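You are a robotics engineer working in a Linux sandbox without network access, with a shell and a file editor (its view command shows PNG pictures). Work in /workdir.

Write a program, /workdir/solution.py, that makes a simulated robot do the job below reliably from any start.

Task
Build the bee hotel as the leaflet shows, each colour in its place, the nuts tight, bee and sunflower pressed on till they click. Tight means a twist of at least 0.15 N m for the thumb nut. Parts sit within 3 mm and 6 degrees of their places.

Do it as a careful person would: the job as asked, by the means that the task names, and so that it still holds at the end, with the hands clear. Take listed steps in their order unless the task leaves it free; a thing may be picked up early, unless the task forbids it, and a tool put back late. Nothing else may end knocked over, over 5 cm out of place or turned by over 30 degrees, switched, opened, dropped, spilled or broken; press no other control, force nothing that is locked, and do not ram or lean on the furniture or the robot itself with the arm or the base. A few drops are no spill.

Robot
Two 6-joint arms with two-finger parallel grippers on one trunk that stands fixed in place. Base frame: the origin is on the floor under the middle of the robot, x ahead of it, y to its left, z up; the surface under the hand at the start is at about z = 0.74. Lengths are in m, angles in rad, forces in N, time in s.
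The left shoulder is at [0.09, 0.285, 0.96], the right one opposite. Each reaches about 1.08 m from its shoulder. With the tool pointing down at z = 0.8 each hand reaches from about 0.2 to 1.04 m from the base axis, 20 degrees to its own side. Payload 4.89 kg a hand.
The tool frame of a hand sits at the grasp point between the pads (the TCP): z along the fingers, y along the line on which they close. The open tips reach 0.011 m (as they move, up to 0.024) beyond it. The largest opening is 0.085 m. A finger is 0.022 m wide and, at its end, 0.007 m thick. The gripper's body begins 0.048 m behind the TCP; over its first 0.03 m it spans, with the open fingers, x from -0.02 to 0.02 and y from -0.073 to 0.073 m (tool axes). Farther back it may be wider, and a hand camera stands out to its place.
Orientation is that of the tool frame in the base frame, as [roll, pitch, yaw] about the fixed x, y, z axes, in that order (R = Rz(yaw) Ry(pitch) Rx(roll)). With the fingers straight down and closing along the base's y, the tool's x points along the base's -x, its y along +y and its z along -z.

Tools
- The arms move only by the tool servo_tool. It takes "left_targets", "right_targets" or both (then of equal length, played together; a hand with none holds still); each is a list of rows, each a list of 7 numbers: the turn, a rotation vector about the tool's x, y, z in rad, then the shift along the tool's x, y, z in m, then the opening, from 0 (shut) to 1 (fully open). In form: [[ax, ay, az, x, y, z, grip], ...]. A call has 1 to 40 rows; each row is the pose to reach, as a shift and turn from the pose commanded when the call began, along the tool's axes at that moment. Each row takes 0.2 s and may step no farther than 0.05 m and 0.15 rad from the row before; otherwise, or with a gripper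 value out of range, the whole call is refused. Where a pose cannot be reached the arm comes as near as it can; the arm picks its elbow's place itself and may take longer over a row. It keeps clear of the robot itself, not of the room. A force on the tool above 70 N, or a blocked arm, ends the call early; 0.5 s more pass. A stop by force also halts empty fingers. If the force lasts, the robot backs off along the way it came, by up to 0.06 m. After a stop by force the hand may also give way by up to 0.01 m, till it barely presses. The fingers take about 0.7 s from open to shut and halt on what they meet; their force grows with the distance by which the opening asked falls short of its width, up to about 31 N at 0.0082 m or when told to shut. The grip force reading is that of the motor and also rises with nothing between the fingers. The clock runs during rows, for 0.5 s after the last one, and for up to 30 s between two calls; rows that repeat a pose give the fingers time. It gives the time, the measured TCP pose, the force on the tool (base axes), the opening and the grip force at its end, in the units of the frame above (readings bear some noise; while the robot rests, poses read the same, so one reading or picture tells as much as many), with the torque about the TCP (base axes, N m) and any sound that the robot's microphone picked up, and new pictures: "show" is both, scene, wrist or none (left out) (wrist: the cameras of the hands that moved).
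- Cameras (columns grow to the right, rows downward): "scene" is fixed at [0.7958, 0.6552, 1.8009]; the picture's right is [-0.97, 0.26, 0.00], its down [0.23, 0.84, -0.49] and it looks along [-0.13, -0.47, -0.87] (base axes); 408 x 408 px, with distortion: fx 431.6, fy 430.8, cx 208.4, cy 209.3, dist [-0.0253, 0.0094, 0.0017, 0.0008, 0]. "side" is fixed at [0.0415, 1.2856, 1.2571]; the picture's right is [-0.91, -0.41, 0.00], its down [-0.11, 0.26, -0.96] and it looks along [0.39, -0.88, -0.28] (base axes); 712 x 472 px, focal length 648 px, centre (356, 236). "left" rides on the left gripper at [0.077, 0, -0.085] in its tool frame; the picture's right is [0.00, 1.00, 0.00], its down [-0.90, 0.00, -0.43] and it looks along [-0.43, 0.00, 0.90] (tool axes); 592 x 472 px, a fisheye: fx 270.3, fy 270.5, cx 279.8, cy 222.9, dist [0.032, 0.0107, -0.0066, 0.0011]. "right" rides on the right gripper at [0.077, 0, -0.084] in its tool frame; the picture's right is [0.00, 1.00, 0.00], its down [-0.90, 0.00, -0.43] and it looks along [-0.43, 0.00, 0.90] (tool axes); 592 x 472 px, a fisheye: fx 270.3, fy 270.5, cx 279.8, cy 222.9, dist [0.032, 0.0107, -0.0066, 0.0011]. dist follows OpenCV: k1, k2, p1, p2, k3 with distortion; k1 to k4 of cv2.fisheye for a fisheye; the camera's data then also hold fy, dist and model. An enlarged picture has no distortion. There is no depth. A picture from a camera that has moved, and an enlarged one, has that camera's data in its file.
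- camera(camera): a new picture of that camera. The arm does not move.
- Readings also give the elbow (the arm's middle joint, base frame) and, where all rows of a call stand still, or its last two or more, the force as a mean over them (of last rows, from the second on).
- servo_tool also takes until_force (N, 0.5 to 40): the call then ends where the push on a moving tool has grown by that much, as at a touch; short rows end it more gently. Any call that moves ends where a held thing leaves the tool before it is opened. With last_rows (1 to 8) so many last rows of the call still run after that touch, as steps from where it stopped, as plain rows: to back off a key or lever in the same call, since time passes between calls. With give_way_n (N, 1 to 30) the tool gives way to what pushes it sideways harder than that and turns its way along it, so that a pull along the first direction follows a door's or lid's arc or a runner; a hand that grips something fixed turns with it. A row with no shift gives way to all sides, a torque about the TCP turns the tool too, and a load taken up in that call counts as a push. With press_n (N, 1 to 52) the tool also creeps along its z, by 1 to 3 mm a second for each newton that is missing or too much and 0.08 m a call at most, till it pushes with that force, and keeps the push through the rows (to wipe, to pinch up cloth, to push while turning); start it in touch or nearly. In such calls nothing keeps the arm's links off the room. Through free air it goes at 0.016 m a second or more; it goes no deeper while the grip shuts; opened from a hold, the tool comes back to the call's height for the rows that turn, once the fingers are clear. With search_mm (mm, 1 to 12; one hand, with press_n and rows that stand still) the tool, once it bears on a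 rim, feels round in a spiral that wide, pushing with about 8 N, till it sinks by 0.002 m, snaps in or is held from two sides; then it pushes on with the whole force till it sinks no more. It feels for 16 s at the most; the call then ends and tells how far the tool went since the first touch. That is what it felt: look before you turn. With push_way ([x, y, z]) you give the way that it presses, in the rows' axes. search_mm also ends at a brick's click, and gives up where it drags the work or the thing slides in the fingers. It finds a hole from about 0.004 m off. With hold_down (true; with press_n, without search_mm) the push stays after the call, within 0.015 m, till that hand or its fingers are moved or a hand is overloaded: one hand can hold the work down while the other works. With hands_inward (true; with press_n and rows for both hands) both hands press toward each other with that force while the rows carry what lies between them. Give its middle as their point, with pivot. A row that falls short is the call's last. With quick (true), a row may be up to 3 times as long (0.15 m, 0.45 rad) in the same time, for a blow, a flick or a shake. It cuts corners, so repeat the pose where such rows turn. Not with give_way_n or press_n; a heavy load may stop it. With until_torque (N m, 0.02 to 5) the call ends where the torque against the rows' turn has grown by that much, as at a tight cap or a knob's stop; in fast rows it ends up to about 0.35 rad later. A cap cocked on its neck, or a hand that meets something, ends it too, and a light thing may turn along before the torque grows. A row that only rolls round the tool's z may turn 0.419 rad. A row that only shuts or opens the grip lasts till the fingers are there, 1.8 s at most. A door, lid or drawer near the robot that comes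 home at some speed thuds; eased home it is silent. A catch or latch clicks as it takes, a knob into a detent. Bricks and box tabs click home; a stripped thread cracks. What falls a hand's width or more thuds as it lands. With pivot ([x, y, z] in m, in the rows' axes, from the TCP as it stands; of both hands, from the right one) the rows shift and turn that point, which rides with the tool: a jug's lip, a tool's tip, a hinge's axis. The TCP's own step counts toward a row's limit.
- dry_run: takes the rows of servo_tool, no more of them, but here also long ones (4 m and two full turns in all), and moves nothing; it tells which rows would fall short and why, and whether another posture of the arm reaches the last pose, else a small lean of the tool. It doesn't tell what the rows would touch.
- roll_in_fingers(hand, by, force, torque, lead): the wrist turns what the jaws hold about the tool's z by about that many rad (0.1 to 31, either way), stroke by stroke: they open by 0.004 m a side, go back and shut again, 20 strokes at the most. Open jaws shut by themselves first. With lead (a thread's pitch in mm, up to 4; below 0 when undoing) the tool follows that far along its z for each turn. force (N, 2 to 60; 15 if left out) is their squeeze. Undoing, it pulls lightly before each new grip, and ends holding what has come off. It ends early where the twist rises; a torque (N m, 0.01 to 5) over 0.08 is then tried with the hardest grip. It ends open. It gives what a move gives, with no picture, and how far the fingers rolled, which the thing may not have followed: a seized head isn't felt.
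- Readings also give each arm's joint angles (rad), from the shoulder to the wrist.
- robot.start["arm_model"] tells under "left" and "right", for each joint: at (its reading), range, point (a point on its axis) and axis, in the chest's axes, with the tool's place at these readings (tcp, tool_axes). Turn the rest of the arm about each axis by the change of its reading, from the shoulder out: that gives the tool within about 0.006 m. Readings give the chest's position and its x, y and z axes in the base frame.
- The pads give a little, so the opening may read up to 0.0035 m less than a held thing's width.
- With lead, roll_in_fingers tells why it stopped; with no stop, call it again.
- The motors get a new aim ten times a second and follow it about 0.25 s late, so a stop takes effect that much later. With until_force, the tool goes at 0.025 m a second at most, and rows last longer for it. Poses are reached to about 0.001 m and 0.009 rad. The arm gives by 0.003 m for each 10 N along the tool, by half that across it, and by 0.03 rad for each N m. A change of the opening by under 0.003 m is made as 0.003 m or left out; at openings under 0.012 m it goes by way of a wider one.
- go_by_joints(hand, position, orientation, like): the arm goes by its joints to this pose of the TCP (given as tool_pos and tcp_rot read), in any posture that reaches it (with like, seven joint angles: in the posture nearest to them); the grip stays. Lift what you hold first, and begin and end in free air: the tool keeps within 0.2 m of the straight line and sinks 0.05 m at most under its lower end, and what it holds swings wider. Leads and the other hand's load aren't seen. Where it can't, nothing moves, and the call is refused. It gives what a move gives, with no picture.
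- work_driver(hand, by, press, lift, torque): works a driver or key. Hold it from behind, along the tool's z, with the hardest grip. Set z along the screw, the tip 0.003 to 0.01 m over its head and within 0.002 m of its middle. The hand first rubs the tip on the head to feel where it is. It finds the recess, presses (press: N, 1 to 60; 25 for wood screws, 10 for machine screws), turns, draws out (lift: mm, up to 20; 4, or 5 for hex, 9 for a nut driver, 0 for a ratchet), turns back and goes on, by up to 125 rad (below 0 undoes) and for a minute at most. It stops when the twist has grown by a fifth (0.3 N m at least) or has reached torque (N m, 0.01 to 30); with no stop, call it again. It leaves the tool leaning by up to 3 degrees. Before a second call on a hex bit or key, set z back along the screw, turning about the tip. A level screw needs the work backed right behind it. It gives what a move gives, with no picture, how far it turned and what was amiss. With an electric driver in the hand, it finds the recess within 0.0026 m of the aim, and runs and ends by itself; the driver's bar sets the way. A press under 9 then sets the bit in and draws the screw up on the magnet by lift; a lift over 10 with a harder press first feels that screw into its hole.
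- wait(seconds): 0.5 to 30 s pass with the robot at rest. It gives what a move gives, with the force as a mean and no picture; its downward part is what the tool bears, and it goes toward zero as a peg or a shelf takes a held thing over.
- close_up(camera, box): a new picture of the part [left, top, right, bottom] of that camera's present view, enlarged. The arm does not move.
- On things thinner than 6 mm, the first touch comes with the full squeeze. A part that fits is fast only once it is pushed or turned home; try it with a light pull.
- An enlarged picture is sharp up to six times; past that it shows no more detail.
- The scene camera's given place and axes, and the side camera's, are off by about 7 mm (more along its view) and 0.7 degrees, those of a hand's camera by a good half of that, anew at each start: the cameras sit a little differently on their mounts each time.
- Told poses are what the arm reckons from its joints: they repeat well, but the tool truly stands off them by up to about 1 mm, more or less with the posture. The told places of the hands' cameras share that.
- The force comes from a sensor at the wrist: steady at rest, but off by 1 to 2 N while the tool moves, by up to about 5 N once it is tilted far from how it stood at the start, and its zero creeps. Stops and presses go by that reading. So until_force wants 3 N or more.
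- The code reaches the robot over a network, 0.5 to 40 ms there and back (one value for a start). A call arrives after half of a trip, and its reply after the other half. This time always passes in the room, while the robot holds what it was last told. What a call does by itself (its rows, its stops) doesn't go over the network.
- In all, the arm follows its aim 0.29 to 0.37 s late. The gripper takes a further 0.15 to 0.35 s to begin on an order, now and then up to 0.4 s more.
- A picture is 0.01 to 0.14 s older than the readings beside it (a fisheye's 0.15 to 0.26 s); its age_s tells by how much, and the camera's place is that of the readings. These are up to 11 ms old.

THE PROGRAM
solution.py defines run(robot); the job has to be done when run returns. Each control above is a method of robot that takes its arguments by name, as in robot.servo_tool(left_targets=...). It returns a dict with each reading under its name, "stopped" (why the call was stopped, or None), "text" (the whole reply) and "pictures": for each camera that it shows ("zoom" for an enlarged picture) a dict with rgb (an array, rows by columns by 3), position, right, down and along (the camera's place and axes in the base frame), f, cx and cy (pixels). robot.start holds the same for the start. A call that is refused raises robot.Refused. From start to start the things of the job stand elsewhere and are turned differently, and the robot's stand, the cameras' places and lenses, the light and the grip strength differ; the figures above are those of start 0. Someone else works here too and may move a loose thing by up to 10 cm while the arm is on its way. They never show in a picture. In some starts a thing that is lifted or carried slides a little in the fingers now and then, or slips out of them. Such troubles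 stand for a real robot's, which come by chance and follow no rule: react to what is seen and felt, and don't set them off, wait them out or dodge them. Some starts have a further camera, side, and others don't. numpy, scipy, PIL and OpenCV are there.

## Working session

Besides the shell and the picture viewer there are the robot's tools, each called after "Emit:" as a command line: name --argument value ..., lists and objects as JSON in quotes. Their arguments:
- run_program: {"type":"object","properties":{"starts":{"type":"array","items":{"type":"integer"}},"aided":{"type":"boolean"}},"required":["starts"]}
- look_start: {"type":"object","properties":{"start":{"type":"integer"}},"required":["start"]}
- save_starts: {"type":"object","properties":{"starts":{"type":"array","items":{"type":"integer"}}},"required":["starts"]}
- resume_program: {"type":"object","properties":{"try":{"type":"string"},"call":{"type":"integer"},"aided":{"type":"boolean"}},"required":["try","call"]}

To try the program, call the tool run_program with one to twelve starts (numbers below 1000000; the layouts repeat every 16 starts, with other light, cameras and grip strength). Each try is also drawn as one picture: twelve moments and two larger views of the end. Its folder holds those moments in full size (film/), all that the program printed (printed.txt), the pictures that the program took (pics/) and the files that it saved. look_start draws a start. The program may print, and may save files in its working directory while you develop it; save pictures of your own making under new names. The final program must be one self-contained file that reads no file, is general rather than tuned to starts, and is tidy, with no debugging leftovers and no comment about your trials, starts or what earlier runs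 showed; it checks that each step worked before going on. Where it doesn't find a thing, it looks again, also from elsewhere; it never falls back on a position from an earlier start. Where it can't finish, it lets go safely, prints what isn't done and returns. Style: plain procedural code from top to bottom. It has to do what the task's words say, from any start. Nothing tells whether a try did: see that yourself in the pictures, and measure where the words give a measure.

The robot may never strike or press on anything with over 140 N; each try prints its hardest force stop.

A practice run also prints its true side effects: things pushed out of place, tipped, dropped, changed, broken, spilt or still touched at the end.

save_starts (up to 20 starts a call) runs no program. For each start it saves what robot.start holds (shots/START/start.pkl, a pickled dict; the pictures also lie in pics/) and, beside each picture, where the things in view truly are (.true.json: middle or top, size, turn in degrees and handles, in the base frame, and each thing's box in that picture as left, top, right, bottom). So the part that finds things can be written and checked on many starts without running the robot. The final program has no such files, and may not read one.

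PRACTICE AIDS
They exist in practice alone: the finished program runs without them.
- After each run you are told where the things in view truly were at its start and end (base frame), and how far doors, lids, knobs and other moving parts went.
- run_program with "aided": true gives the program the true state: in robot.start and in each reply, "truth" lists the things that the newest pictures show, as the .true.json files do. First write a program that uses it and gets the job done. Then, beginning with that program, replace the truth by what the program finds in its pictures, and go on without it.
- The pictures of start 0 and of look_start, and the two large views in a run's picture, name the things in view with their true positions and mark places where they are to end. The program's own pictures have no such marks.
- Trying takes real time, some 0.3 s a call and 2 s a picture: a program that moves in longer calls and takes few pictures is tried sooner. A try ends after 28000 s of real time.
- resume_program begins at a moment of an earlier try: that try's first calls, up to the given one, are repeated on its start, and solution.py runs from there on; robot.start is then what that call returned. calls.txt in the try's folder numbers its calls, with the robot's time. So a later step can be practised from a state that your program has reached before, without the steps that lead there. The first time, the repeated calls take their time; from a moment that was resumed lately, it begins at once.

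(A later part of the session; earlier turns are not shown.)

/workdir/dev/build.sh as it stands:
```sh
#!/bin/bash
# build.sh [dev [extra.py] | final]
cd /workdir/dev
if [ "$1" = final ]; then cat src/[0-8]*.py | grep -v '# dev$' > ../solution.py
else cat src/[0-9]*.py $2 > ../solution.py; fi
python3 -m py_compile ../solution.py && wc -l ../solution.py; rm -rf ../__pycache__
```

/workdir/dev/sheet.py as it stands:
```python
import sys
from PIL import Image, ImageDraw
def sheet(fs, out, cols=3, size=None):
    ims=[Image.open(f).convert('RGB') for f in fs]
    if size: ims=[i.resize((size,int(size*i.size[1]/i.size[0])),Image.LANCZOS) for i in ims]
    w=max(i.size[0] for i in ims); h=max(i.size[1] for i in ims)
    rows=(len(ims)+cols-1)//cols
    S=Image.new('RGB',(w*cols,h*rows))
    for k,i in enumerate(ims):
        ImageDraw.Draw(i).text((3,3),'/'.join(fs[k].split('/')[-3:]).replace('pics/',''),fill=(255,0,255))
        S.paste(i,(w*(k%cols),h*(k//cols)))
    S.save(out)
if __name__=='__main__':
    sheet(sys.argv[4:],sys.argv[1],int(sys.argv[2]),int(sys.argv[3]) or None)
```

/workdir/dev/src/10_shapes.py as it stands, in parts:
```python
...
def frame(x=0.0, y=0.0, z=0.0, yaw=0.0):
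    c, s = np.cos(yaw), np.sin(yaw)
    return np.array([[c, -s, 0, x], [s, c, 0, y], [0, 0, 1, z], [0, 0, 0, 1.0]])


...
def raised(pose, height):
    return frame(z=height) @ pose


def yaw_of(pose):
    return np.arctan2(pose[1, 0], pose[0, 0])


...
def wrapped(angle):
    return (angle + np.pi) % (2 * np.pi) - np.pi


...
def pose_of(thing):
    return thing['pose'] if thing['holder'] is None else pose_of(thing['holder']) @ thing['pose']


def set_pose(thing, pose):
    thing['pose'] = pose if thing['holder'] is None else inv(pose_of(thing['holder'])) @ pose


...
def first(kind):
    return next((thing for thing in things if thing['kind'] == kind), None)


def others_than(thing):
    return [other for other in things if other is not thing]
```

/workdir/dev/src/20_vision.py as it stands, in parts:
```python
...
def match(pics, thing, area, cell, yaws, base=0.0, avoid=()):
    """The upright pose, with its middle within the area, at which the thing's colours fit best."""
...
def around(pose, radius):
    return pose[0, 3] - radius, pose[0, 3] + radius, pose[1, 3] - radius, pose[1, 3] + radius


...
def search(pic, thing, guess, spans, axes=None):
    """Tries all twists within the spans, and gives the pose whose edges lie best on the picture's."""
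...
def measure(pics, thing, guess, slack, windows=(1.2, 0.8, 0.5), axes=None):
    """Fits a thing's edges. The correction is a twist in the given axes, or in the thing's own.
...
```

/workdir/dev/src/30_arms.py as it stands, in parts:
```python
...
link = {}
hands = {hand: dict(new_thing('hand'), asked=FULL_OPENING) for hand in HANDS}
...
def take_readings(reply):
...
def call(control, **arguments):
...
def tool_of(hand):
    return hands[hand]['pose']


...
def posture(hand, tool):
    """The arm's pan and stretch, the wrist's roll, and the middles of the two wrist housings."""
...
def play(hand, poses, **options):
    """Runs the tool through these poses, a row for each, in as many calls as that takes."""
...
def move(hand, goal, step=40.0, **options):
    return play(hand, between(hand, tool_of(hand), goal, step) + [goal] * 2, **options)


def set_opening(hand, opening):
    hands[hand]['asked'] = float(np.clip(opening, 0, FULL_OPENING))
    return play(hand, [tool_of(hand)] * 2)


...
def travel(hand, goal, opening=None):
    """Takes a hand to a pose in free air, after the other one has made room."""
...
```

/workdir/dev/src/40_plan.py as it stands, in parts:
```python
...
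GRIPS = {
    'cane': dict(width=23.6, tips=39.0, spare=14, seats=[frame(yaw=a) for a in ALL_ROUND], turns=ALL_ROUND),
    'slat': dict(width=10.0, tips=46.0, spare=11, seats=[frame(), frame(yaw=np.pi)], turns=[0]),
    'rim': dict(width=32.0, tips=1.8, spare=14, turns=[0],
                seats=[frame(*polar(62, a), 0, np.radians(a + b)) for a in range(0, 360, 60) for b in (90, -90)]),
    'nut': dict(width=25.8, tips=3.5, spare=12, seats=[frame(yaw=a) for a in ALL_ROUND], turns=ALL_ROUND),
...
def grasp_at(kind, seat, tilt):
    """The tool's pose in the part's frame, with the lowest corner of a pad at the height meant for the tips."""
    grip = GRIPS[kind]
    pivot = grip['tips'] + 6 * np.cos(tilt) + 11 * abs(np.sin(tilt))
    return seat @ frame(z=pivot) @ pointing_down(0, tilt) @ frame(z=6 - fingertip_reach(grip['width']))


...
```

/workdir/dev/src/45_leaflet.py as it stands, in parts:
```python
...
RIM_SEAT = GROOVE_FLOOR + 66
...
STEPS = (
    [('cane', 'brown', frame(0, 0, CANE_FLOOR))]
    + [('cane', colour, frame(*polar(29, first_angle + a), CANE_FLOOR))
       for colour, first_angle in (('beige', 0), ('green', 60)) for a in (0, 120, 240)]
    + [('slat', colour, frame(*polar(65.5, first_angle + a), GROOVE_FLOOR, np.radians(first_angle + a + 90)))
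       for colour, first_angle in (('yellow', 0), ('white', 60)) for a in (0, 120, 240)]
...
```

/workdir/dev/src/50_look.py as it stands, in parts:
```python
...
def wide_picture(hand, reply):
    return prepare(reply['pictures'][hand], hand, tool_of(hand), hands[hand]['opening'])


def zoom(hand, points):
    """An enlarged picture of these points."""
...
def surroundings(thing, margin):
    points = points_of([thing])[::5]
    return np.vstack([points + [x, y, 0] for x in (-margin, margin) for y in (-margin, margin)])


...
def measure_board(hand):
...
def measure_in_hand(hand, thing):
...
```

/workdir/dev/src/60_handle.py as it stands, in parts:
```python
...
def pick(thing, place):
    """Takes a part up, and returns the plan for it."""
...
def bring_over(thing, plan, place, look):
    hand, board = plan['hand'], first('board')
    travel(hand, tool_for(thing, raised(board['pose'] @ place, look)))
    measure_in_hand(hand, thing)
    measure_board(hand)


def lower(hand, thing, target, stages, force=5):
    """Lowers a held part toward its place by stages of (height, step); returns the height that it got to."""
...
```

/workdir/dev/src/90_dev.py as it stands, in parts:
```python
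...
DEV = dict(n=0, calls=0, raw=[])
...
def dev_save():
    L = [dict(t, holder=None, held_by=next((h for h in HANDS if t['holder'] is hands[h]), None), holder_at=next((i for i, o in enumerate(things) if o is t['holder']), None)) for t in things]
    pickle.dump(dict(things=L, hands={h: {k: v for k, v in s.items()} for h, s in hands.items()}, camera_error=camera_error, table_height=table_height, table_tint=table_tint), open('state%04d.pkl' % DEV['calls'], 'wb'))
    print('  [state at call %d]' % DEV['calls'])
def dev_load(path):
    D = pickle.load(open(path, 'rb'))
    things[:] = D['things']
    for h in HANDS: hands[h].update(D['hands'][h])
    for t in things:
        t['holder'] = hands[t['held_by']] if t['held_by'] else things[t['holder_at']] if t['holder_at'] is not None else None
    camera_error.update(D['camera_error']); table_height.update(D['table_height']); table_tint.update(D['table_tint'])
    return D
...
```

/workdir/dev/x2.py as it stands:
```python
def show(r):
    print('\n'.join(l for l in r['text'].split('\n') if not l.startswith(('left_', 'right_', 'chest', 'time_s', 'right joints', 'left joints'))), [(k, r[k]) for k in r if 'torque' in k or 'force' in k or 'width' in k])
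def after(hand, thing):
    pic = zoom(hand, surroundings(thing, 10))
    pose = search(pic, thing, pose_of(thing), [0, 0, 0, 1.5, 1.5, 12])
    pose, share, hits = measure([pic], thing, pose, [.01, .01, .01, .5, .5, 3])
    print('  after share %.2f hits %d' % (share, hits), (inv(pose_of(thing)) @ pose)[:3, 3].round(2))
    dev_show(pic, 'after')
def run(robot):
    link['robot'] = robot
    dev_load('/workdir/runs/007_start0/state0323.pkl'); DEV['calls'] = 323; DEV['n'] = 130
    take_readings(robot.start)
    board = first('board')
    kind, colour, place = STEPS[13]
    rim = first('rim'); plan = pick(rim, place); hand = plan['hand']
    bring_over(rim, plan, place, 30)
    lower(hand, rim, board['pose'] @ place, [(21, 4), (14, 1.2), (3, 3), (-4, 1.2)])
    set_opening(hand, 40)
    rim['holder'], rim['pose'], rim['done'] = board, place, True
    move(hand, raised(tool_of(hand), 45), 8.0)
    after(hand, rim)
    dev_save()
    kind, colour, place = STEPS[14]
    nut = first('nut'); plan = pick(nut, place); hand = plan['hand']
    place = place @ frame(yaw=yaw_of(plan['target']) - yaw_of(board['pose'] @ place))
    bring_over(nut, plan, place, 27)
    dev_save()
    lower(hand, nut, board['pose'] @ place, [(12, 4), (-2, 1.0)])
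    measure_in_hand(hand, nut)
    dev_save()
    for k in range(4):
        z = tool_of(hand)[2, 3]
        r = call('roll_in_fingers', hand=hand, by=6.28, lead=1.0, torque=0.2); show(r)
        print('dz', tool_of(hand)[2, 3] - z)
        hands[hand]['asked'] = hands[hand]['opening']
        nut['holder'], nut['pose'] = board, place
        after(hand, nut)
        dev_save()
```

Emit:
resume_program --try "007_start0" --call 323

```text
start 0: the program crashed; ended at 616 s after 23 calls; force stops 0; side effects: none; picture: runs/009_start0/film.png
truly, at the start (base frame, m): hexagon back board middle [0.478, -0.015, 0.785], turned 99.0 degrees; brown bamboo cane middle [0.801, 0.171, 0.767], turned 94.0 degrees; beige bamboo cane middle [0.724, 0.496, 0.767], turned 24.0 degrees; green bamboo cane middle [0.839, 0.285, 0.767], turned -66.0 degrees; beige bamboo cane middle [0.705, 0.413, 0.767], turned 133.0 degrees; green bamboo cane middle [0.452, 0.12, 0.767], turned -70.0 degrees; beige bamboo cane middle [0.739, -0.07, 0.767], turned -67.0 degrees; green bamboo cane middle [0.647, 0.432, 0.767], turned 101.0 degrees; yellow wall slat middle [0.616, 0.15, 0.781], turned -90.0 degrees; yellow wall slat middle [0.658, 0.15, 0.781], turned -90.0 degrees; yellow wall slat middle [0.7, 0.15, 0.781], turned -90.0 degrees; white wall slat middle [0.598, -0.182, 0.781], turned -95.0 degrees; white wall slat middle [0.639, -0.185, 0.781], turned -95.0 degrees; white wall slat middle [0.681, -0.188, 0.781], turned -95.0 degrees; hexagon rim middle [0.889, -0.457, 0.747], turned -28.0 degrees; thumb nut middle [0.806, 0.11, 0.747], turned -76.0 degrees
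truly, at the end (base frame, m): hexagon back board middle [0.478, -0.016, 0.785], turned 98.0 degrees; brown bamboo cane middle [0.491, -0.015, 0.783], turned 92.0 degrees; beige bamboo cane middle [0.468, -0.033, 0.783], turned 47.0 degrees; green bamboo cane middle [0.513, 0.004, 0.783], turned -177.0 degrees; beige bamboo cane middle [0.486, 0.014, 0.783], turned 61.0 degrees; green bamboo cane middle [0.464, -0.004, 0.783], turned -61.0 degrees; beige bamboo cane middle [0.518, -0.025, 0.783], turned 77.0 degrees; green bamboo cane middle [0.495, -0.044, 0.783], turned 134.0 degrees; yellow wall slat middle [0.481, 0.05, 0.779], turned -171.0 degrees; yellow wall slat middle [0.44, -0.055, 0.779], turned -52.0 degrees; yellow wall slat middle [0.551, -0.039, 0.779], turned 68.0 degrees; white wall slat middle [0.43, 0.01, 0.779], turned -111.0 degrees; white wall slat middle [0.5, -0.08, 0.779], turned 8.0 degrees; white wall slat middle [0.542, 0.025, 0.779], turned 128.0 degrees; hexagon rim middle [0.491, -0.014, 0.819], turned 99.0 degrees; thumb nut middle [0.806, 0.11, 0.747], turned -76.0 degrees
pick rim right 0.0 2.6 True
  locate rim score 0.80 share 0.79 hits 215 [ 3.12 -0.41 -0.53] -57.8
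      (v131 call 325)
pick rim right 0.0 2.6 True
  locate rim score 0.81 share 0.82 hits 223 [ 0.18 -0.09  0.53] 0.0
      (v132 call 327)
  locate rim score 0.63 share 0.89 hits 220 [-0.04 -0.07  0.05] 0.0
      (v133 call 329)
  down None [ 0.38  0.06 -0.06] [ 0.4 -0.2  0.2]
  shut 31.7 30.6 [ 0.  -0.2  0.6] [ 0.38 -0.04  0.04]
  in hand share 0.57 hits 105 [-0.7  -0.26  1.86] [-0.0112  0.005  -0.0034]
      (v134 call 332)
  in hand share 0.82 hits 152 [ 0.58 -0.18 -1.54] [ 0.0087 -0.0068  0.0044]
      (v135 call 335)
  board share 0.72 hits 50 [ 0.04  0.37 -0.3 ] 0.29 [0.     0.0001]
      (v136 call 336)
    [call 337] stopped: stopped in row 20 (right hand): the force on the tool changed by as much as was asked; the commanded pose now lies on the row's line, as far along as the tool got
  lowered True [ 0.64  0.38 -0.05] [0.3 0.  0.9]
  after share 0.92 hits 230 [ 0.07 -0.57  0.43]
      (v137 call 340)
  [state at call 340]
pick nut right 0.0 2.8 True
  locate nut score 1.00 share 0.97 hits 68 [ 2.66  1.57 -0.03] 0.0
      (v138 call 342)
  locate nut score 0.00 share 0.00 hits 0 [ 0.4  -1.7  -0.05] 0.0
      (v139 call 344)
  down None [-0.46  0.03 -0.36] [ 0.8 -0.3  0.6]
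  shut 0.0 25.2 [ 0.8 -0.1  0.8] [-0.46  0.03 -0.36]
Traceback (most recent call last):
  File "solution.py", line 1170, in run
    nut = first('nut'); plan = pick(nut, place); hand = plan['hand']
                               ~~~~^^^^^^^^^^^^
  File "solution.py", line 1050, in pick
    raise Trouble('missed')
<run_path>.Trouble: missed
```

```bash
cd /workdir/runs/009_start0; python3 ../../dev/sheet.py ../../pics/s.png 4 400 v131.jpg v133.jpg v134.jpg v135.jpg v136.jpg v137.jpg v138.jpg v139.jpg
```

```text
(no output)
```

View /workdir/pics/s.png

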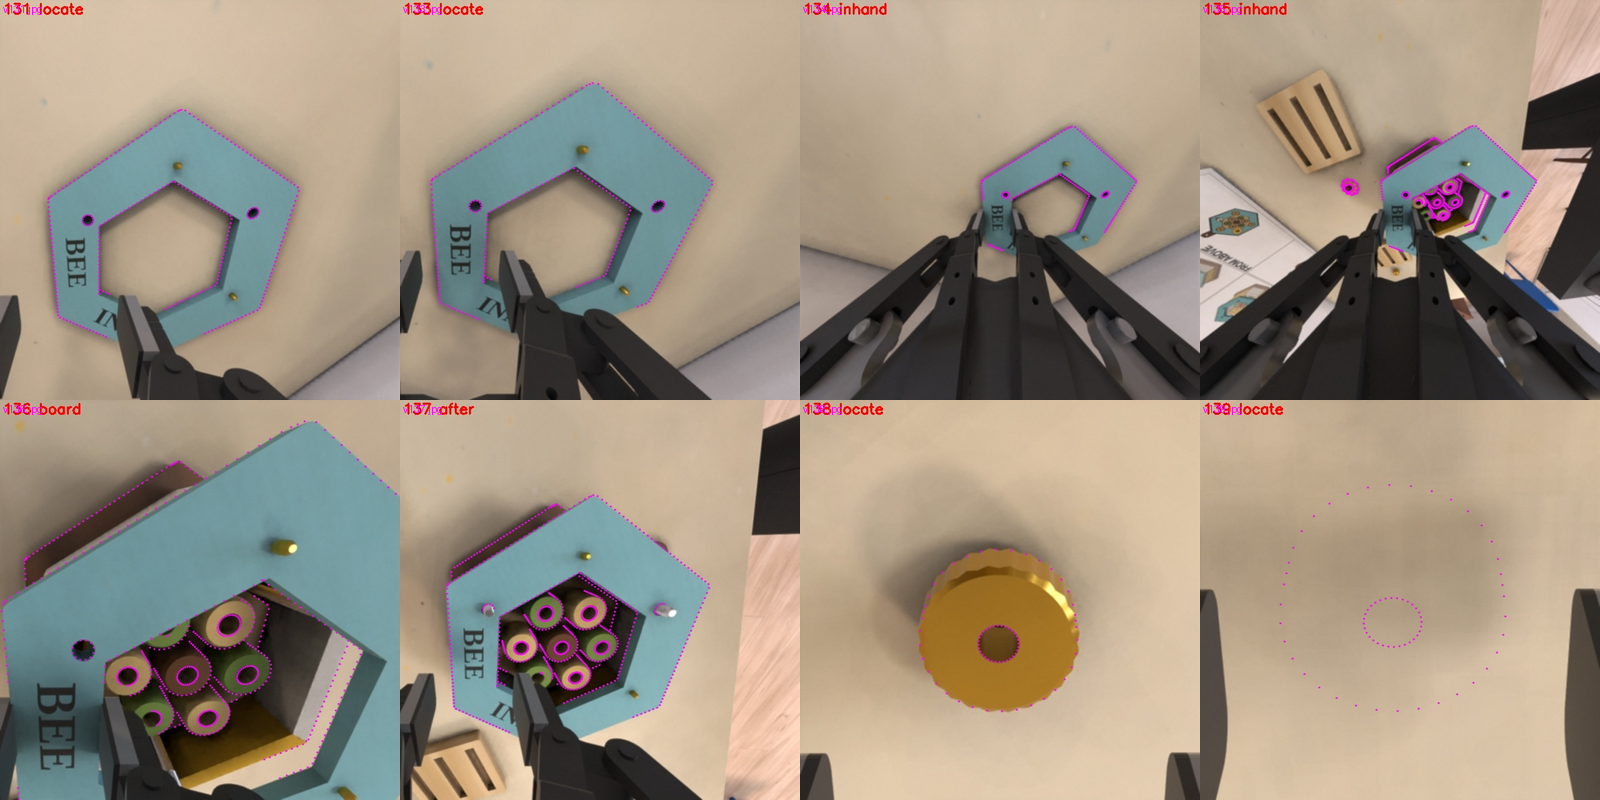

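```bash
cd /workdir/dev
python3 - <<'E'
s=open('x2.py').read()
i=s.index('def run')
s=s[:i]+'''def run(robot):
    link['robot'] = robot
    dev_load('/workdir/runs/009_start0/state0340.pkl'); DEV['calls'] = 340; DEV['n'] = 137
    take_readings(robot.start)
    board = first('board')
    kind, colour, place = STEPS[14]
    nut = first('nut')
    try: plan = pick(nut, place)
    except Trouble:
        travel('right', raised(tool_of('right'), 230), 85)
        pic = wide_picture('right', call('camera', camera='right'))
        score, pose = match([pic], nut, around(nut['pose'], 130), 2, [0], avoid=[t for t in others_than(nut) if t['holder'] is None])
        print('refound', score, (pose - nut['pose'])[:3, 3]); nut['pose'] = pose
        plan = pick(nut, place)
    hand = plan['hand']
    place = place @ frame(yaw=yaw_of(plan['target']) - yaw_of(board['pose'] @ place))
    bring_over(nut, plan, place, 27)
    dev_save()
    lower(hand, nut, board['pose'] @ place, [(12, 4), (-2, 1.0)])
    measure_in_hand(hand, nut)
    dev_save()
    for k in range(4):
        z = tool_of(hand)[2, 3]
        r = call('roll_in_fingers', hand=hand, by=6.28, lead=1.0, torque=0.2); show(r)
        print('dz', tool_of(hand)[2, 3] - z)
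        hands[hand]['asked'] = hands[hand]['opening']
        nut['holder'], nut['pose'] = board, place
        after(hand, nut)
        dev_save()
'''
open('x2.py','w').write(s)
E
./build.sh dev x2.py; tail -3 ../runs/009_start0/calls.txt; head -3 ../runs/009_start0/calls.txt
```

```text
1183 ../solution.py
344 612.0 s close_up
345 614.4 s servo_tool
346 616.0 s servo_tool
1 3.4 s servo_tool
2 6.9 s servo_tool
3 6.9 s camera
```

Emit:
resume_program --try "009_start0" --call 340

```text
start 0: the program ran to its end; ended at 758 s after 29 calls; force stops 0; side effects: none; picture: runs/010_start0/film.png
truly, at the start (base frame, m): hexagon back board middle [0.478, -0.015, 0.785], turned 99.0 degrees; brown bamboo cane middle [0.801, 0.171, 0.767], turned 94.0 degrees; beige bamboo cane middle [0.724, 0.496, 0.767], turned 24.0 degrees; green bamboo cane middle [0.839, 0.285, 0.767], turned -66.0 degrees; beige bamboo cane middle [0.705, 0.413, 0.767], turned 133.0 degrees; green bamboo cane middle [0.452, 0.12, 0.767], turned -70.0 degrees; beige bamboo cane middle [0.739, -0.07, 0.767], turned -67.0 degrees; green bamboo cane middle [0.647, 0.432, 0.767], turned 101.0 degrees; yellow wall slat middle [0.616, 0.15, 0.781], turned -90.0 degrees; yellow wall slat middle [0.658, 0.15, 0.781], turned -90.0 degrees; yellow wall slat middle [0.7, 0.15, 0.781], turned -90.0 degrees; white wall slat middle [0.598, -0.182, 0.781], turned -95.0 degrees; white wall slat middle [0.639, -0.185, 0.781], turned -95.0 degrees; white wall slat middle [0.681, -0.188, 0.781], turned -95.0 degrees; hexagon rim middle [0.889, -0.457, 0.747], turned -28.0 degrees; thumb nut middle [0.806, 0.11, 0.747], turned -76.0 degrees
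truly, at the end (base frame, m): hexagon back board middle [0.477, -0.016, 0.785], turned 98.0 degrees; brown bamboo cane middle [0.49, -0.014, 0.783], turned 92.0 degrees; beige bamboo cane middle [0.467, -0.032, 0.783], turned 46.0 degrees; green bamboo cane middle [0.513, 0.004, 0.783], turned -178.0 degrees; beige bamboo cane middle [0.486, 0.014, 0.783], turned 61.0 degrees; green bamboo cane middle [0.464, -0.004, 0.783], turned -62.0 degrees; beige bamboo cane middle [0.517, -0.025, 0.783], turned 76.0 degrees; green bamboo cane middle [0.494, -0.043, 0.783], turned 134.0 degrees; yellow wall slat middle [0.481, 0.051, 0.779], turned -172.0 degrees; yellow wall slat middle [0.439, -0.054, 0.779], turned -52.0 degrees; yellow wall slat middle [0.55, -0.04, 0.779], turned 68.0 degrees; white wall slat middle [0.43, 0.011, 0.779], turned -112.0 degrees; white wall slat middle [0.499, -0.079, 0.779], turned 8.0 degrees; white wall slat middle [0.542, 0.025, 0.779], turned 127.0 degrees; hexagon rim middle [0.491, -0.014, 0.819], turned 98.0 degrees; thumb nut middle [0.806, 0.11, 0.747], turned -76.0 degrees
 0.31 -0.68  0.12] -0.21 [-0.0003 -0.0001]
  rim share 0.82 hits 73 [ 0.36 -0.39 72.19] 0.21 [-0.0008  0.    ]
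      (v145 call 359)
  [state at call 359]
    [call 360] stopped: stopped in row 15 (right hand): the force on the tool changed by as much as was asked; the commanded pose now lies on the row's line, as far along as the tool got
  lowered True [0.27 0.47 5.94] [ 0.4 -0.3  0.9]
  in hand share 1.00 hits 51 [ 0.64 -0.03 -0.4 ] [ 0.0001  0.0143 -0.    ]
      (v146 call 361)
  [state at call 361]
fingers rolled: 6.283
strokes: 4 [('left_ft_force', [-0.7, -0.1, 0.3]), ('left_mean force', [-0.64, -0.1, 0.4]), ('left_torque', [0.0, -0.11, 0.0]), ('left_grip_width', 0.0167), ('left_grip_force', 0.0), ('right_ft_force', [0.6, -0.4, -0.3]), ('right_mean force', [0.55, -0.32, -0.1]), ('right_torque', [0.08, 0.11, -0.01]), ('right_grip_width', 0.0383), ('right_grip_force', 0.1)]
dz -0.20000000000004547
  after share 0.99 hits 69 [-0.66  0.16  5.31]
      (v147 call 363)
  [state at call 363]
fingers rolled: 6.283
strokes: 4 [('left_ft_force', [-0.6, -0.3, 0.2]), ('left_mean force', [-0.65, -0.1, 0.29]), ('left_torque', [0.02, -0.08, 0.0]), ('left_grip_width', 0.0167), ('left_grip_force', 0.1), ('right_ft_force', [0.3, -0.6, 0.2]), ('right_mean force', [0.17, -0.57, 0.17]), ('right_torque', [0.1, 0.06, -0.01]), ('right_grip_width', 0.0383), ('right_grip_force', 0.1)]
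dz -0.09999999999990905
  after share 0.99 hits 69 [-0.8   0.01  4.61]
      (v148 call 365)
  [state at call 365]
fingers rolled: 6.283
strokes: 4 [('left_ft_force', [-0.8, 0.0, 0.2]), ('left_mean force', [-0.65, 0.08, 0.19]), ('left_torque', [-0.02, -0.1, 0.0]), ('left_grip_width', 0.0167), ('left_grip_force', 0.1), ('right_ft_force', [0.6, -0.7, -0.1]), ('right_mean force', [-0.03, -0.64, -0.06]), ('right_torque', [0.12, 0.1, -0.02]), ('right_grip_width', 0.0383), ('right_grip_force', 0.1)]
dz -0.6000000000001364
  after share 0.96 hits 67 [-1.75  0.68  3.36]
      (v149 call 367)
  [state at call 367]
fingers rolled: 6.283
strokes: 4 [('left_ft_force', [-0.6, 0.2, 0.2]), ('left_mean force', [-0.65, 0.16, 0.19]), ('left_torque', [-0.06, -0.09, 0.0]), ('left_grip_width', 0.0167), ('left_grip_force', 0.0), ('right_ft_force', [0.3, -0.5, -0.2]), ('right_mean force', [0.39, -0.19, -0.23]), ('right_torque', [0.1, 0.06, -0.01]), ('right_grip_width', 0.0383), ('right_grip_force', 0.0)]
dz -0.3999999999998636
  after share 0.94 hits 66 [-1.68  0.43  2.17]
      (v150 call 369)
  [state at call 369]
```

```bash
cd /workdir/dev; head -30 ../runs/010_start0/printed.txt | cut -c1-170; python3 - <<'E'
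s=open('x2.py').read()
i=s.index('def run')
s=s[:i]+'''def run(robot):
    link['robot'] = robot
    dev_load('/workdir/runs/010_start0/state0369.pkl'); DEV['calls'] = 369; DEV['n'] = 150
    take_readings(robot.start)
    board = first('board'); nut = first('nut'); hand = 'right'; nut['done'] = True
    for k in range(2):
        z = tool_of(hand)[2, 3]
        r = call('roll_in_fingers', hand=hand, by=25, lead=1.0, torque=0.2); show(r); print(list(r))
        print('dz', tool_of(hand)[2, 3] - z)
        hands[hand]['asked'] = hands[hand]['opening']
        after(hand, nut)
        measure_board(hand)
        dev_save()
    move(hand, raised(tool_of(hand), 45), 8.0)
    for kind, colour, place in STEPS[17:]:
        t = first(kind); plan = pick(t, place); hand = plan['hand']
        place = place @ frame(yaw=yaw_of(plan['target']) - yaw_of(board['pose'] @ place))
        bring_over(t, plan, place, 24)
        target = pose_of(first('rim')) @ frame(z=-RIM_SEAT) @ place
        lower(hand, t, target, [(9, 4), (-2, 1.0)])
        dev_save()
        r = play(hand, [tool_of(hand)] * 12, press_n=20); show(r)
        print((pose_of(t) - target)[:3, 3])
        set_opening(hand, GRIPS[kind]['width'] + 10)
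        t['holder'], t['pose'], t['done'] = board, place, True
        move(hand, raised(tool_of(hand), 35), 8.0)
        after(hand, t)
        dev_save()
'''
open('x2.py','w').write(s)
E
./build.sh dev x2.py
```

```text
pick nut right 0.0 2.8 True
  locate nut score 1.00 share 0.99 hits 69 [ 2.68  1.62 -0.03] 0.0
      (v138 call 342)
  locate nut score 0.00 share 0.00 hits 0 [-0.3  -0.7  -0.04] 0.0
      (v139 call 344)
  down None [ 0.22 -0.42 -0.26] [ 0.5 -0.1  0.1]
  shut 0.0 24.7 [ 0.5 -0.3  0.4] [ 0.22 -0.42 -0.16]
refound 0.9776929057044539 [ 54. -50.   0.]
pick nut right 0.0 3.0 True
  locate nut score 1.00 share 0.99 hits 69 [1.25 1.77 0.05] 0.0
      (v141 call 350)
  locate nut score 0.65 share 0.96 hits 22 [ 0.38  0.   -0.05] 0.0
      (v142 call 352)
  down None [0.39 0.31 0.45] [ 0.6 -0.5  0. ]
  shut 25.2 30.7 [ 0.6 -0.5 -0.1] [0.39 0.31 0.45]
  in hand share 0.00 hits 0 [ 0. -0.  0.] [0. 0. 0.]
      (v143 call 355)
  in hand share 1.00 hits 52 [-0.25 -0.35  0.05] [ 0.0003 -0.0019  0.    ]
      (v144 call 358)
  board share 0.97 hits 78 [ 0.31 -0.68  0.12] -0.21 [-0.0003 -0.0001]
  rim share 0.82 hits 73 [ 0.36 -0.39 72.19] 0.21 [-0.0008  0.    ]
      (v145 call 359)
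  [state at call 359]
    [call 360] stopped: stopped in row 15 (right hand): the force on the tool changed by as much as was asked; the commanded pose now lies on the row's line, as far along
  lowered True [0.27 0.47 5.94] [ 0.4 -0.3  0.9]
  in hand share 1.00 hits 51 [ 0.64 -0.03 -0.4 ] [ 0.0001  0.0143 -0.    ]
      (v146 call 361)
  [state at call 361]
fingers rolled: 6.283
strokes: 4 [('left_ft_force', [-0.7, -0.1, 0.3]), ('left_mean force', [-0.64, -0.1, 0.4]), ('left_torque', [0.0, -0.11, 0.0]), ('left_grip_width', 0.0167), ('left_grip_fo
1182 ../solution.py
```

Emit:
resume_program --try "010_start0" --call 369

```text
start 0: the program ran to its end; ended at 899 s after 39 calls; force stops 0; side effects: none; picture: runs/011_start0/film.png
truly, at the start (base frame, m): hexagon back board middle [0.478, -0.015, 0.785], turned 99.0 degrees; brown bamboo cane middle [0.801, 0.171, 0.767], turned 94.0 degrees; beige bamboo cane middle [0.724, 0.496, 0.767], turned 24.0 degrees; green bamboo cane middle [0.839, 0.285, 0.767], turned -66.0 degrees; beige bamboo cane middle [0.705, 0.413, 0.767], turned 133.0 degrees; green bamboo cane middle [0.452, 0.12, 0.767], turned -70.0 degrees; beige bamboo cane middle [0.739, -0.07, 0.767], turned -67.0 degrees; green bamboo cane middle [0.647, 0.432, 0.767], turned 101.0 degrees; yellow wall slat middle [0.616, 0.15, 0.781], turned -90.0 degrees; yellow wall slat middle [0.658, 0.15, 0.781], turned -90.0 degrees; yellow wall slat middle [0.7, 0.15, 0.781], turned -90.0 degrees; white wall slat middle [0.598, -0.182, 0.781], turned -95.0 degrees; white wall slat middle [0.639, -0.185, 0.781], turned -95.0 degrees; white wall slat middle [0.681, -0.188, 0.781], turned -95.0 degrees; hexagon rim middle [0.889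, -0.457, 0.747], turned -28.0 degrees; thumb nut middle [0.806, 0.11, 0.747], turned -76.0 degrees
truly, at the end (base frame, m): hexagon back board middle [0.478, -0.022, 0.785], turned 90.0 degrees; brown bamboo cane middle [0.491, -0.022, 0.783], turned 84.0 degrees; beige bamboo cane middle [0.465, -0.037, 0.783], turned 38.0 degrees; green bamboo cane middle [0.516, -0.007, 0.783], turned 174.0 degrees; beige bamboo cane middle [0.491, 0.007, 0.783], turned 52.0 degrees; green bamboo cane middle [0.466, -0.008, 0.783], turned -70.0 degrees; beige bamboo cane middle [0.516, -0.037, 0.783], turned 69.0 degrees; green bamboo cane middle [0.491, -0.052, 0.783], turned 127.0 degrees; yellow wall slat middle [0.491, 0.043, 0.779], turned 180.0 degrees; yellow wall slat middle [0.434, -0.055, 0.779], turned -60.0 degrees; yellow wall slat middle [0.547, -0.056, 0.779], turned 60.0 degrees; white wall slat middle [0.434, 0.011, 0.779], turned -120.0 degrees; white wall slat middle [0.49, -0.088, 0.779], turned 0.0 degrees; white wall slat middle [0.548, 0.01, 0.779], turned 119.0 degrees; hexagon rim middle [0.491, -0.022, 0.819], turned 90.0 degrees; thumb nut middle [0.806, 0.11, 0.747], turned -76.0 degrees

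  in hand share 1.00 hits 36 [-0.11 -0.2   0.3 ] [ 0.0003 -0.0035 -0.001 ]
      (v158 call 386)
  board share 0.51 hits 41 [ 1.49 -0.88 -0.09] -2.16 [0.0003 0.    ]
  rim share 0.92 hits 89 [-0.92 -0.83 72.2 ] -1.23 [-0.0017  0.0008]
      (v159 call 387)
    [call 388] stopped: stopped in row 17 (right hand): the force on the tool changed by as much as was asked; the commanded pose now lies on the row's line, as far along as the tool got
  lowered True [0.74 0.42 0.45] [ 0.8 -0.2 -0.1]
  [state at call 388]
    [call 389] heard: snap
heard: snap [('left_ft_force', [-0.9, 0.3, 0.1]), ('left_mean force', [-0.78, 0.19, 0.06]), ('left_torque', [-0.05, -0.12, -0.01]), ('left_grip_width', 0.0167), ('left_grip_force', 0.0), ('right_ft_force', [-4.9, -1.3, 22.1]), ('right_mean force', [-2.91, -0.95, 17.61]), ('right_torque', [0.09, 0.06, 0.02]), ('right_grip_width', 0.0148), ('right_grip_force', 30.7)]
[ 0.90210866  0.74336293 -3.95059808]
  after share 0.88 hits 28 [-0.3   0.42 -1.73]
      (v160 call 392)
  [state at call 392]
pick bee right 0.0 5.7 True
  locate bee score 0.97 share 0.89 hits 71 [-0.67  1.1  -0.08] -11.0
      (v161 call 394)
  locate bee score 0.81 share 0.84 hits 67 [-0.08 -0.12 -0.03] 0.6
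      (v162 call 396)
  down None [-0.25 -0.28 -0.08] [ 0.4 -0.5  0.6]
  shut 18.700000000000003 30.6 [ 0.7 -0.5  0.5] [-0.25 -0.28 -0.08]
  in hand share 0.96 hits 47 [-0.46 -0.06  0.39] [ 0.0007  0.0355 -0.0018]
      (v163 call 399)
  in hand share 1.00 hits 51 [ 0.37  0.03 -0.17] [-0.0002  0.0009 -0.002 ]
      (v164 call 402)
  board share 0.92 hits 54 [ 0.08 -1.75  0.18] -1.64 [ 0.0002 -0.0001]
  rim share 0.96 hits 189 [ 0.33 -0.48 72.01] 0.5 [-0.0005 -0.0002]
      (v165 call 403)
    [call 404] stopped: stopped in row 17 (right hand): the force on the tool changed by as much as was asked; the commanded pose now lies on the row's line, as far along as the tool got
  lowered True [0.25 0.2  1.32] [0.5 0.6 2. ]
  [state at call 404]
    [call 405] heard: snap
heard: snap [('left_ft_force', [-0.8, 0.2, 0.2]), ('left_mean force', [-0.53, 0.27, 0.26]), ('left_torque', [-0.05, -0.1, -0.02]), ('left_grip_width', 0.0167), ('left_grip_force', 0.1), ('right_ft_force', [-2.3, -0.8, 19.6]), ('right_mean force', [-2.54, -1.41, 17.19]), ('right_torque', [-0.06, 0.18, -0.02]), ('right_grip_width', 0.0187), ('right_grip_force', 31.5)]
[ 0.32837529  0.77586427 -1.37888818]
  after share 0.81 hits 58 [-0.12 -0.07  0.2 ]
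      (v166 call 408)
  [state at call 408]
```

```bash
cd /workdir/runs/011_start0; head -32 printed.txt | cut -c1-700; python3 ../../dev/sheet.py ../../pics/s.png 4 400 ../010_start0/v142.jpg ../010_start0/v143.jpg ../010_start0/v145.jpg v151.jpg v152.jpg v156.jpg v158.jpg v159.jpg v160.jpg v161.jpg v164.jpg v166.jpg
```

```text
    [call 370] stopped: the twist at the wrist rose to the torque asked for
fingers rolled: 12.531
strokes: 7
stopped: the twist at the wrist rose to the torque asked for [('left_ft_force', [-0.8, 0.3, 0.3]), ('left_mean force', [-0.61, 0.13, 0.29]), ('left_torque', [-0.06, -0.09, -0.01]), ('left_grip_width', 0.0167), ('left_grip_force', 0.0), ('right_ft_force', [0.3, 0.0, 0.2]), ('right_mean force', [0.32, 0.0, 0.12]), ('right_torque', [0.02, 0.05, 0.0]), ('right_grip_width', 0.0383), ('right_grip_force', 0.1)]
['stopped', 'text', 'time_s', 'left_tool_pos', 'left_tcp_rot', 'left_ft_force', 'left_mean force', 'left_torque', 'left_grip_width', 'left_grip_force', 'left_joint angles', 'left_elbow', 'right_tool_pos', 'right_tcp_rot', 'right_ft_force', 'right_mean force', 'right_torque', 'right_grip_width', 'right_grip_force', 'right_joint angles', 'right_elbow', 'chest position', 'chest axes', 'fingers rolled', 'strokes', 'pictures']
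dz -1.2000000000000455
  after share 0.89 hits 62 [-2.19  1.25  0.1 ]
      (v151 call 371)
  board share 0.49 hits 34 [-0.34 -1.72 -0.18] -3.1 [-0.0003  0.0001]
  rim share 0.95 hits 127 [-0.72 -0.31 72.15] -1.53 [-0.0002 -0.0005]
      (v152 call 372)
  [state at call 372]
    [call 373] stopped: the twist at the wrist rose to the torque asked for
fingers rolled: 0.0
strokes: 2
stopped: the twist at the wrist rose to the torque asked for [('left_ft_force', [-0.3, 0.3, 0.2]), ('left_mean force', [-0.61, 0.21, 0.26]), ('left_torque', [-0.06, -0.03, 0.0]), ('left_grip_width', 0.0167), ('left_grip_force', 0.1), ('right_ft_force', [0.2, 0.0, 0.2]), ('right_mean force', [0.36, -0.04, 0.14]), ('right_torque', [0.03, 0.04, -0.01]), ('right_grip_width', 0.0383), ('right_grip_force', 0.1)]
['stopped', 'text', 'time_s', 'left_tool_pos', 'left_tcp_rot', 'left_ft_force', 'left_mean force', 'left_torque', 'left_grip_width', 'left_grip_force', 'left_joint angles', 'left_elbow', 'right_tool_pos', 'right_tcp_rot', 'right_ft_force', 'right_mean force', 'right_torque', 'right_grip_width', 'right_grip_force', 'right_joint angles', 'right_elbow', 'chest position', 'chest axes', 'fingers rolled', 'strokes', 'pictures']
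dz -0.09999999999990905
  after share 0.91 hits 64 [-0.49  0.3   0.76]
      (v153 call 374)
  board share 0.35 hits 24 [-1.49 -3.04  0.13] -2.0 [-0.0003  0.0001]
  rim share 0.93 hits 120 [-1.99 -2.15 72.22] -3.39 [-0.0001 -0.0003]
      (v154 call 375)
  [state at call 375]
pick sunflower right 0.0 2.4 True
  locate sunflower score 1.00 share 0.83 hits 76 [ 1.29  0.74 -0.16] 11.2
      (v155 call 378)
  locate sunflower score 0.93 share 0.77 hits 62 [0.18 0.05 0.01] -0.1
      (v156 call 380)
  down None [ 0.64  0.11 -0.19] [ 0.5 -0.6  0.3]
  shut 14.8 30.8 [ 0.7 -0.2  0.6] [ 0.54  0.01 -0.19]
  in hand share 0.97 hits 36 [-1.42 -0.17  2.67] [ 0.0002 -0.0335 -0.0005]
```

View /workdir/pics/s.png

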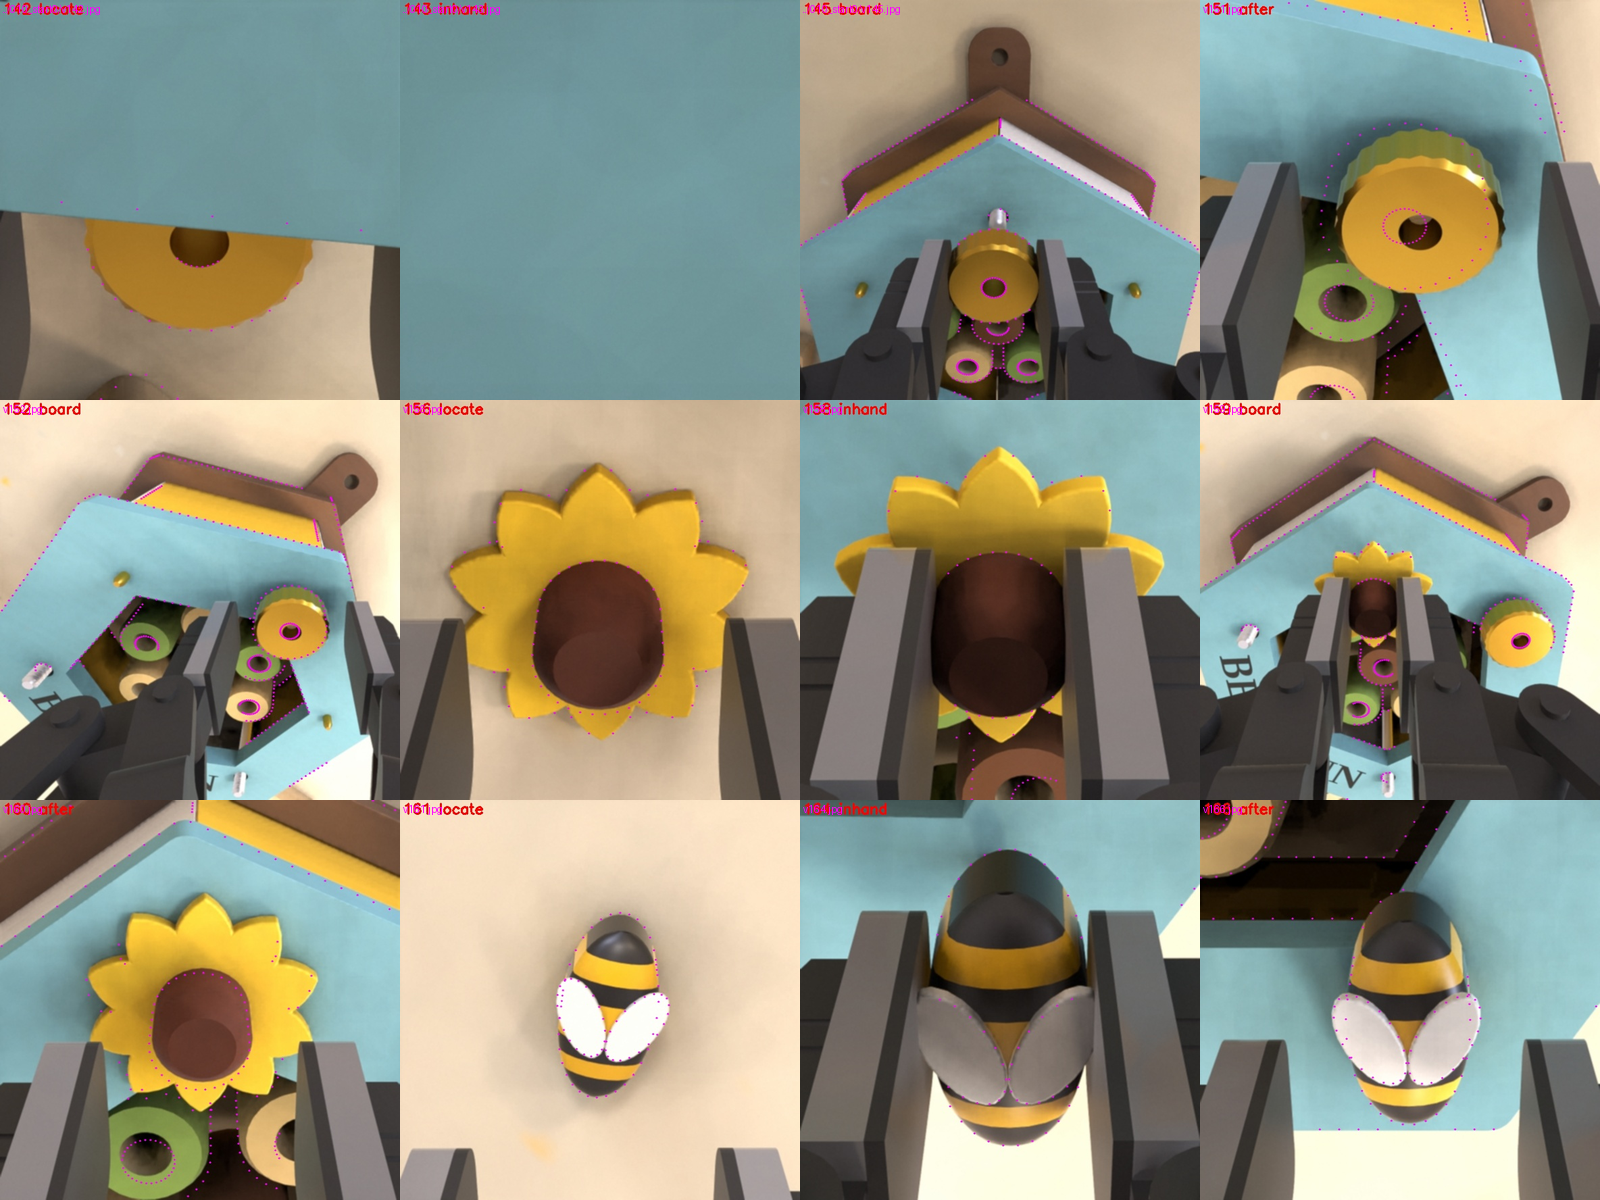

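```bash
cd /workdir/dev
python3 - <<'E'
s=open('x2.py').read()
i=s.index('def run')
s=s[:i]+'''def run(robot):
    link['robot'] = robot
    dev_load('/workdir/runs/011_start0/state0375.pkl'); DEV['calls'] = 375; DEV['n'] = 154
    take_readings(robot.start)
    board = first('board'); nut = first('nut'); hand = 'right'
    def centre():
        move(hand, raised(tool_of(hand), 12), 4.0)
        pic = zoom(hand, surroundings(nut, 10))
        pose = search(pic, nut, pose_of(nut), [0, 0, 0, 9, 9, 0])
        pose, share, hits = measure([pic], nut, pose, [0, 0, 0, 2, 2, .3]); set_pose(nut, pose)
        goal = frame(*pose[:3, 3]) @ grasp_at('nut', frame(yaw=posture(hand, tool_of(hand))[0] + 1.0), 0)
        move(hand, raised(goal, 12)); move(hand, goal, 4.0)
        print('centre', share, pose[:3, 3].round(2), (tool_of(hand) - goal)[:3, 3].round(2))
    def say(r, T0):
        print('  turn %.3f' % wrapped(yaw_of(tool_of(hand)) - yaw_of(T0)), r[hand + '_torque'], r[hand + '_ft_force'], r['stopped'], r.get('heard'))
    for press in (0, 20):
        centre(); r = set_opening(hand, 0); T0 = tool_of(hand).copy(); say(r, T0)
        kw = dict(press_n=press) if press else {}
        if press: r = play(hand, [tool_of(hand)] * 6, **kw); say(r, T0)
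        for k in range(6):
            rows = [[0, 0, 0.011, 0, 0, 0, 0]] * 3
            r = call('servo_tool', right_targets=rows, **kw); say(r, T0)
        r = set_opening(hand, 38); say(r, T0)
        after(hand, nut)
    centre(); r = set_opening(hand, 0); T0 = tool_of(hand).copy(); say(r, T0)
    r = call('servo_tool', right_targets=[[0, 0, 0, 0, 0, 0, 0]] * 5 + [[0, 0, 0.01 * k, 0, 0, 0, 0] for k in range(1, 21)], press_n=20, until_torque=0.3); say(r, T0); show(r)
'''
open('x2.py','w').write(s)
E
./build.sh dev x2.py
```

```text
1180 ../solution.py
```

Emit:
resume_program --try "011_start0" --call 375

```text
start 0: the program ran to its end; ended at 881 s after 33 calls; force stops 0; side effects: inn rim is still touched; inn nut is still touched; picture: runs/012_start0/film.png
truly, at the start (base frame, m): hexagon back board middle [0.478, -0.015, 0.785], turned 99.0 degrees; brown bamboo cane middle [0.801, 0.171, 0.767], turned 94.0 degrees; beige bamboo cane middle [0.724, 0.496, 0.767], turned 24.0 degrees; green bamboo cane middle [0.839, 0.285, 0.767], turned -66.0 degrees; beige bamboo cane middle [0.705, 0.413, 0.767], turned 133.0 degrees; green bamboo cane middle [0.452, 0.12, 0.767], turned -70.0 degrees; beige bamboo cane middle [0.739, -0.07, 0.767], turned -67.0 degrees; green bamboo cane middle [0.647, 0.432, 0.767], turned 101.0 degrees; yellow wall slat middle [0.616, 0.15, 0.781], turned -90.0 degrees; yellow wall slat middle [0.658, 0.15, 0.781], turned -90.0 degrees; yellow wall slat middle [0.7, 0.15, 0.781], turned -90.0 degrees; white wall slat middle [0.598, -0.182, 0.781], turned -95.0 degrees; white wall slat middle [0.639, -0.185, 0.781], turned -95.0 degrees; white wall slat middle [0.681, -0.188, 0.781], turned -95.0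 degrees; hexagon rim middle [0.889, -0.457, 0.747], turned -28.0 degrees; thumb nut middle [0.806, 0.11, 0.747], turned -76.0 degrees
truly, at the end (base frame, m): hexagon back board middle [0.479, -0.022, 0.785], turned 90.0 degrees; brown bamboo cane middle [0.492, -0.022, 0.783], turned 84.0 degrees; beige bamboo cane middle [0.467, -0.036, 0.783], turned 38.0 degrees; green bamboo cane middle [0.517, -0.007, 0.783], turned 174.0 degrees; beige bamboo cane middle [0.492, 0.007, 0.783], turned 52.0 degrees; green bamboo cane middle [0.467, -0.007, 0.783], turned -70.0 degrees; beige bamboo cane middle [0.517, -0.036, 0.783], turned 69.0 degrees; green bamboo cane middle [0.492, -0.051, 0.783], turned 127.0 degrees; yellow wall slat middle [0.492, 0.044, 0.779], turned 180.0 degrees; yellow wall slat middle [0.435, -0.054, 0.779], turned -60.0 degrees; yellow wall slat middle [0.548, -0.055, 0.779], turned 60.0 degrees; white wall slat middle [0.435, 0.012, 0.779], turned -120.0 degrees; white wall slat middle [0.491, -0.087, 0.779], turned -1.0 degrees; white wall slat middle [0.549, 0.01, 0.779], turned 119.0 degrees; hexagon rim middle [0.492, -0.021, 0.819], turned 90.0 degrees; thumb nut middle [0.806, 0.11, 0.747], turned -76.0 degrees
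centre 0.9714285714285714 [429.38 -21.43 819.82] [ 0.52  0.23 -0.05]
  turn 0.000 [0.1, 0.12, 0.01] [-1.8, -0.8, 0.7] None None
  turn -0.008 [0.08, 0.14, 0.11] [1.2, -0.4, 0.3] None None
  turn -0.015 [0.11, 0.12, 0.11] [1.5, -0.1, 0.4] None None
  turn -0.030 [0.12, 0.18, 0.08] [1.1, 0.1, 0.0] None None
  turn -0.035 [0.14, 0.11, 0.1] [-0.4, -0.7, 0.7] None None
  turn -0.051 [0.13, 0.02, 0.12] [-0.3, -0.5, 0.3] None None
  turn -0.060 [0.14, -0.01, 0.11] [0.4, -1.0, -0.1] None None
  turn -0.068 [0.13, 0.04, -0.01] [0.3, -0.7, 0.0] None None
  after share 0.97 hits 68 [0.61 0.01 0.6 ]
      (v156 call 388)
centre 0.9714285714285714 [429.69 -21.25 819.91] [-0.69 -0.15  0.95]
  turn 0.000 [0.12, 0.24, -0.01] [1.4, -0.3, 1.3] None None
  turn 0.000 [0.01, 0.24, 0.05] [-1.5, -0.3, 17.9] None None
  turn -0.014 [-0.01, 0.23, 0.05] [-2.1, -0.7, 19.5] None None
  turn -0.021 [0.08, 0.22, 0.05] [-2.6, -1.1, 19.6] None None
  turn -0.036 [-0.05, 0.2, 0.05] [-2.7, -0.6, 20.1] None None
  turn -0.041 [-0.07, 0.24, 0.06] [-2.4, -0.6, 20.1] None None
  turn -0.057 [-0.03, 0.24, 0.05] [-2.2, -0.8, 19.9] None None
  turn -0.062 [-0.03, 0.22, 0.06] [-2.2, -0.7, 19.7] None None
  turn -0.064 [0.09, 0.06, -0.01] [0.4, -0.4, 0.1] None None
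  after share 0.89 hits 62 [ 0.08 -0.23 -0.31]
      (v158 call 402)
centre 0.9285714285714286 [429.27 -21.36 820.  ] [1.03 0.36 0.47]
  turn 0.000 [0.08, 0.07, 0.02] [-1.3, -0.2, 1.4] None None
  turn -0.195 [0.03, 0.24, 0.07] [-4.3, -4.0, 21.8] None None
 [('left_ft_force', [-0.6, 0.1, 0.2]), ('left_torque', [-0.06, -0.07, -0.01]), ('left_grip_width', 0.0167), ('left_grip_force', 0.0), ('right_ft_force', [-4.3, -4.0, 21.8]), ('right_torque', [0.03, 0.24, 0.07]), ('right_grip_width', 0.0256), ('right_grip_force', 30.9)]
```

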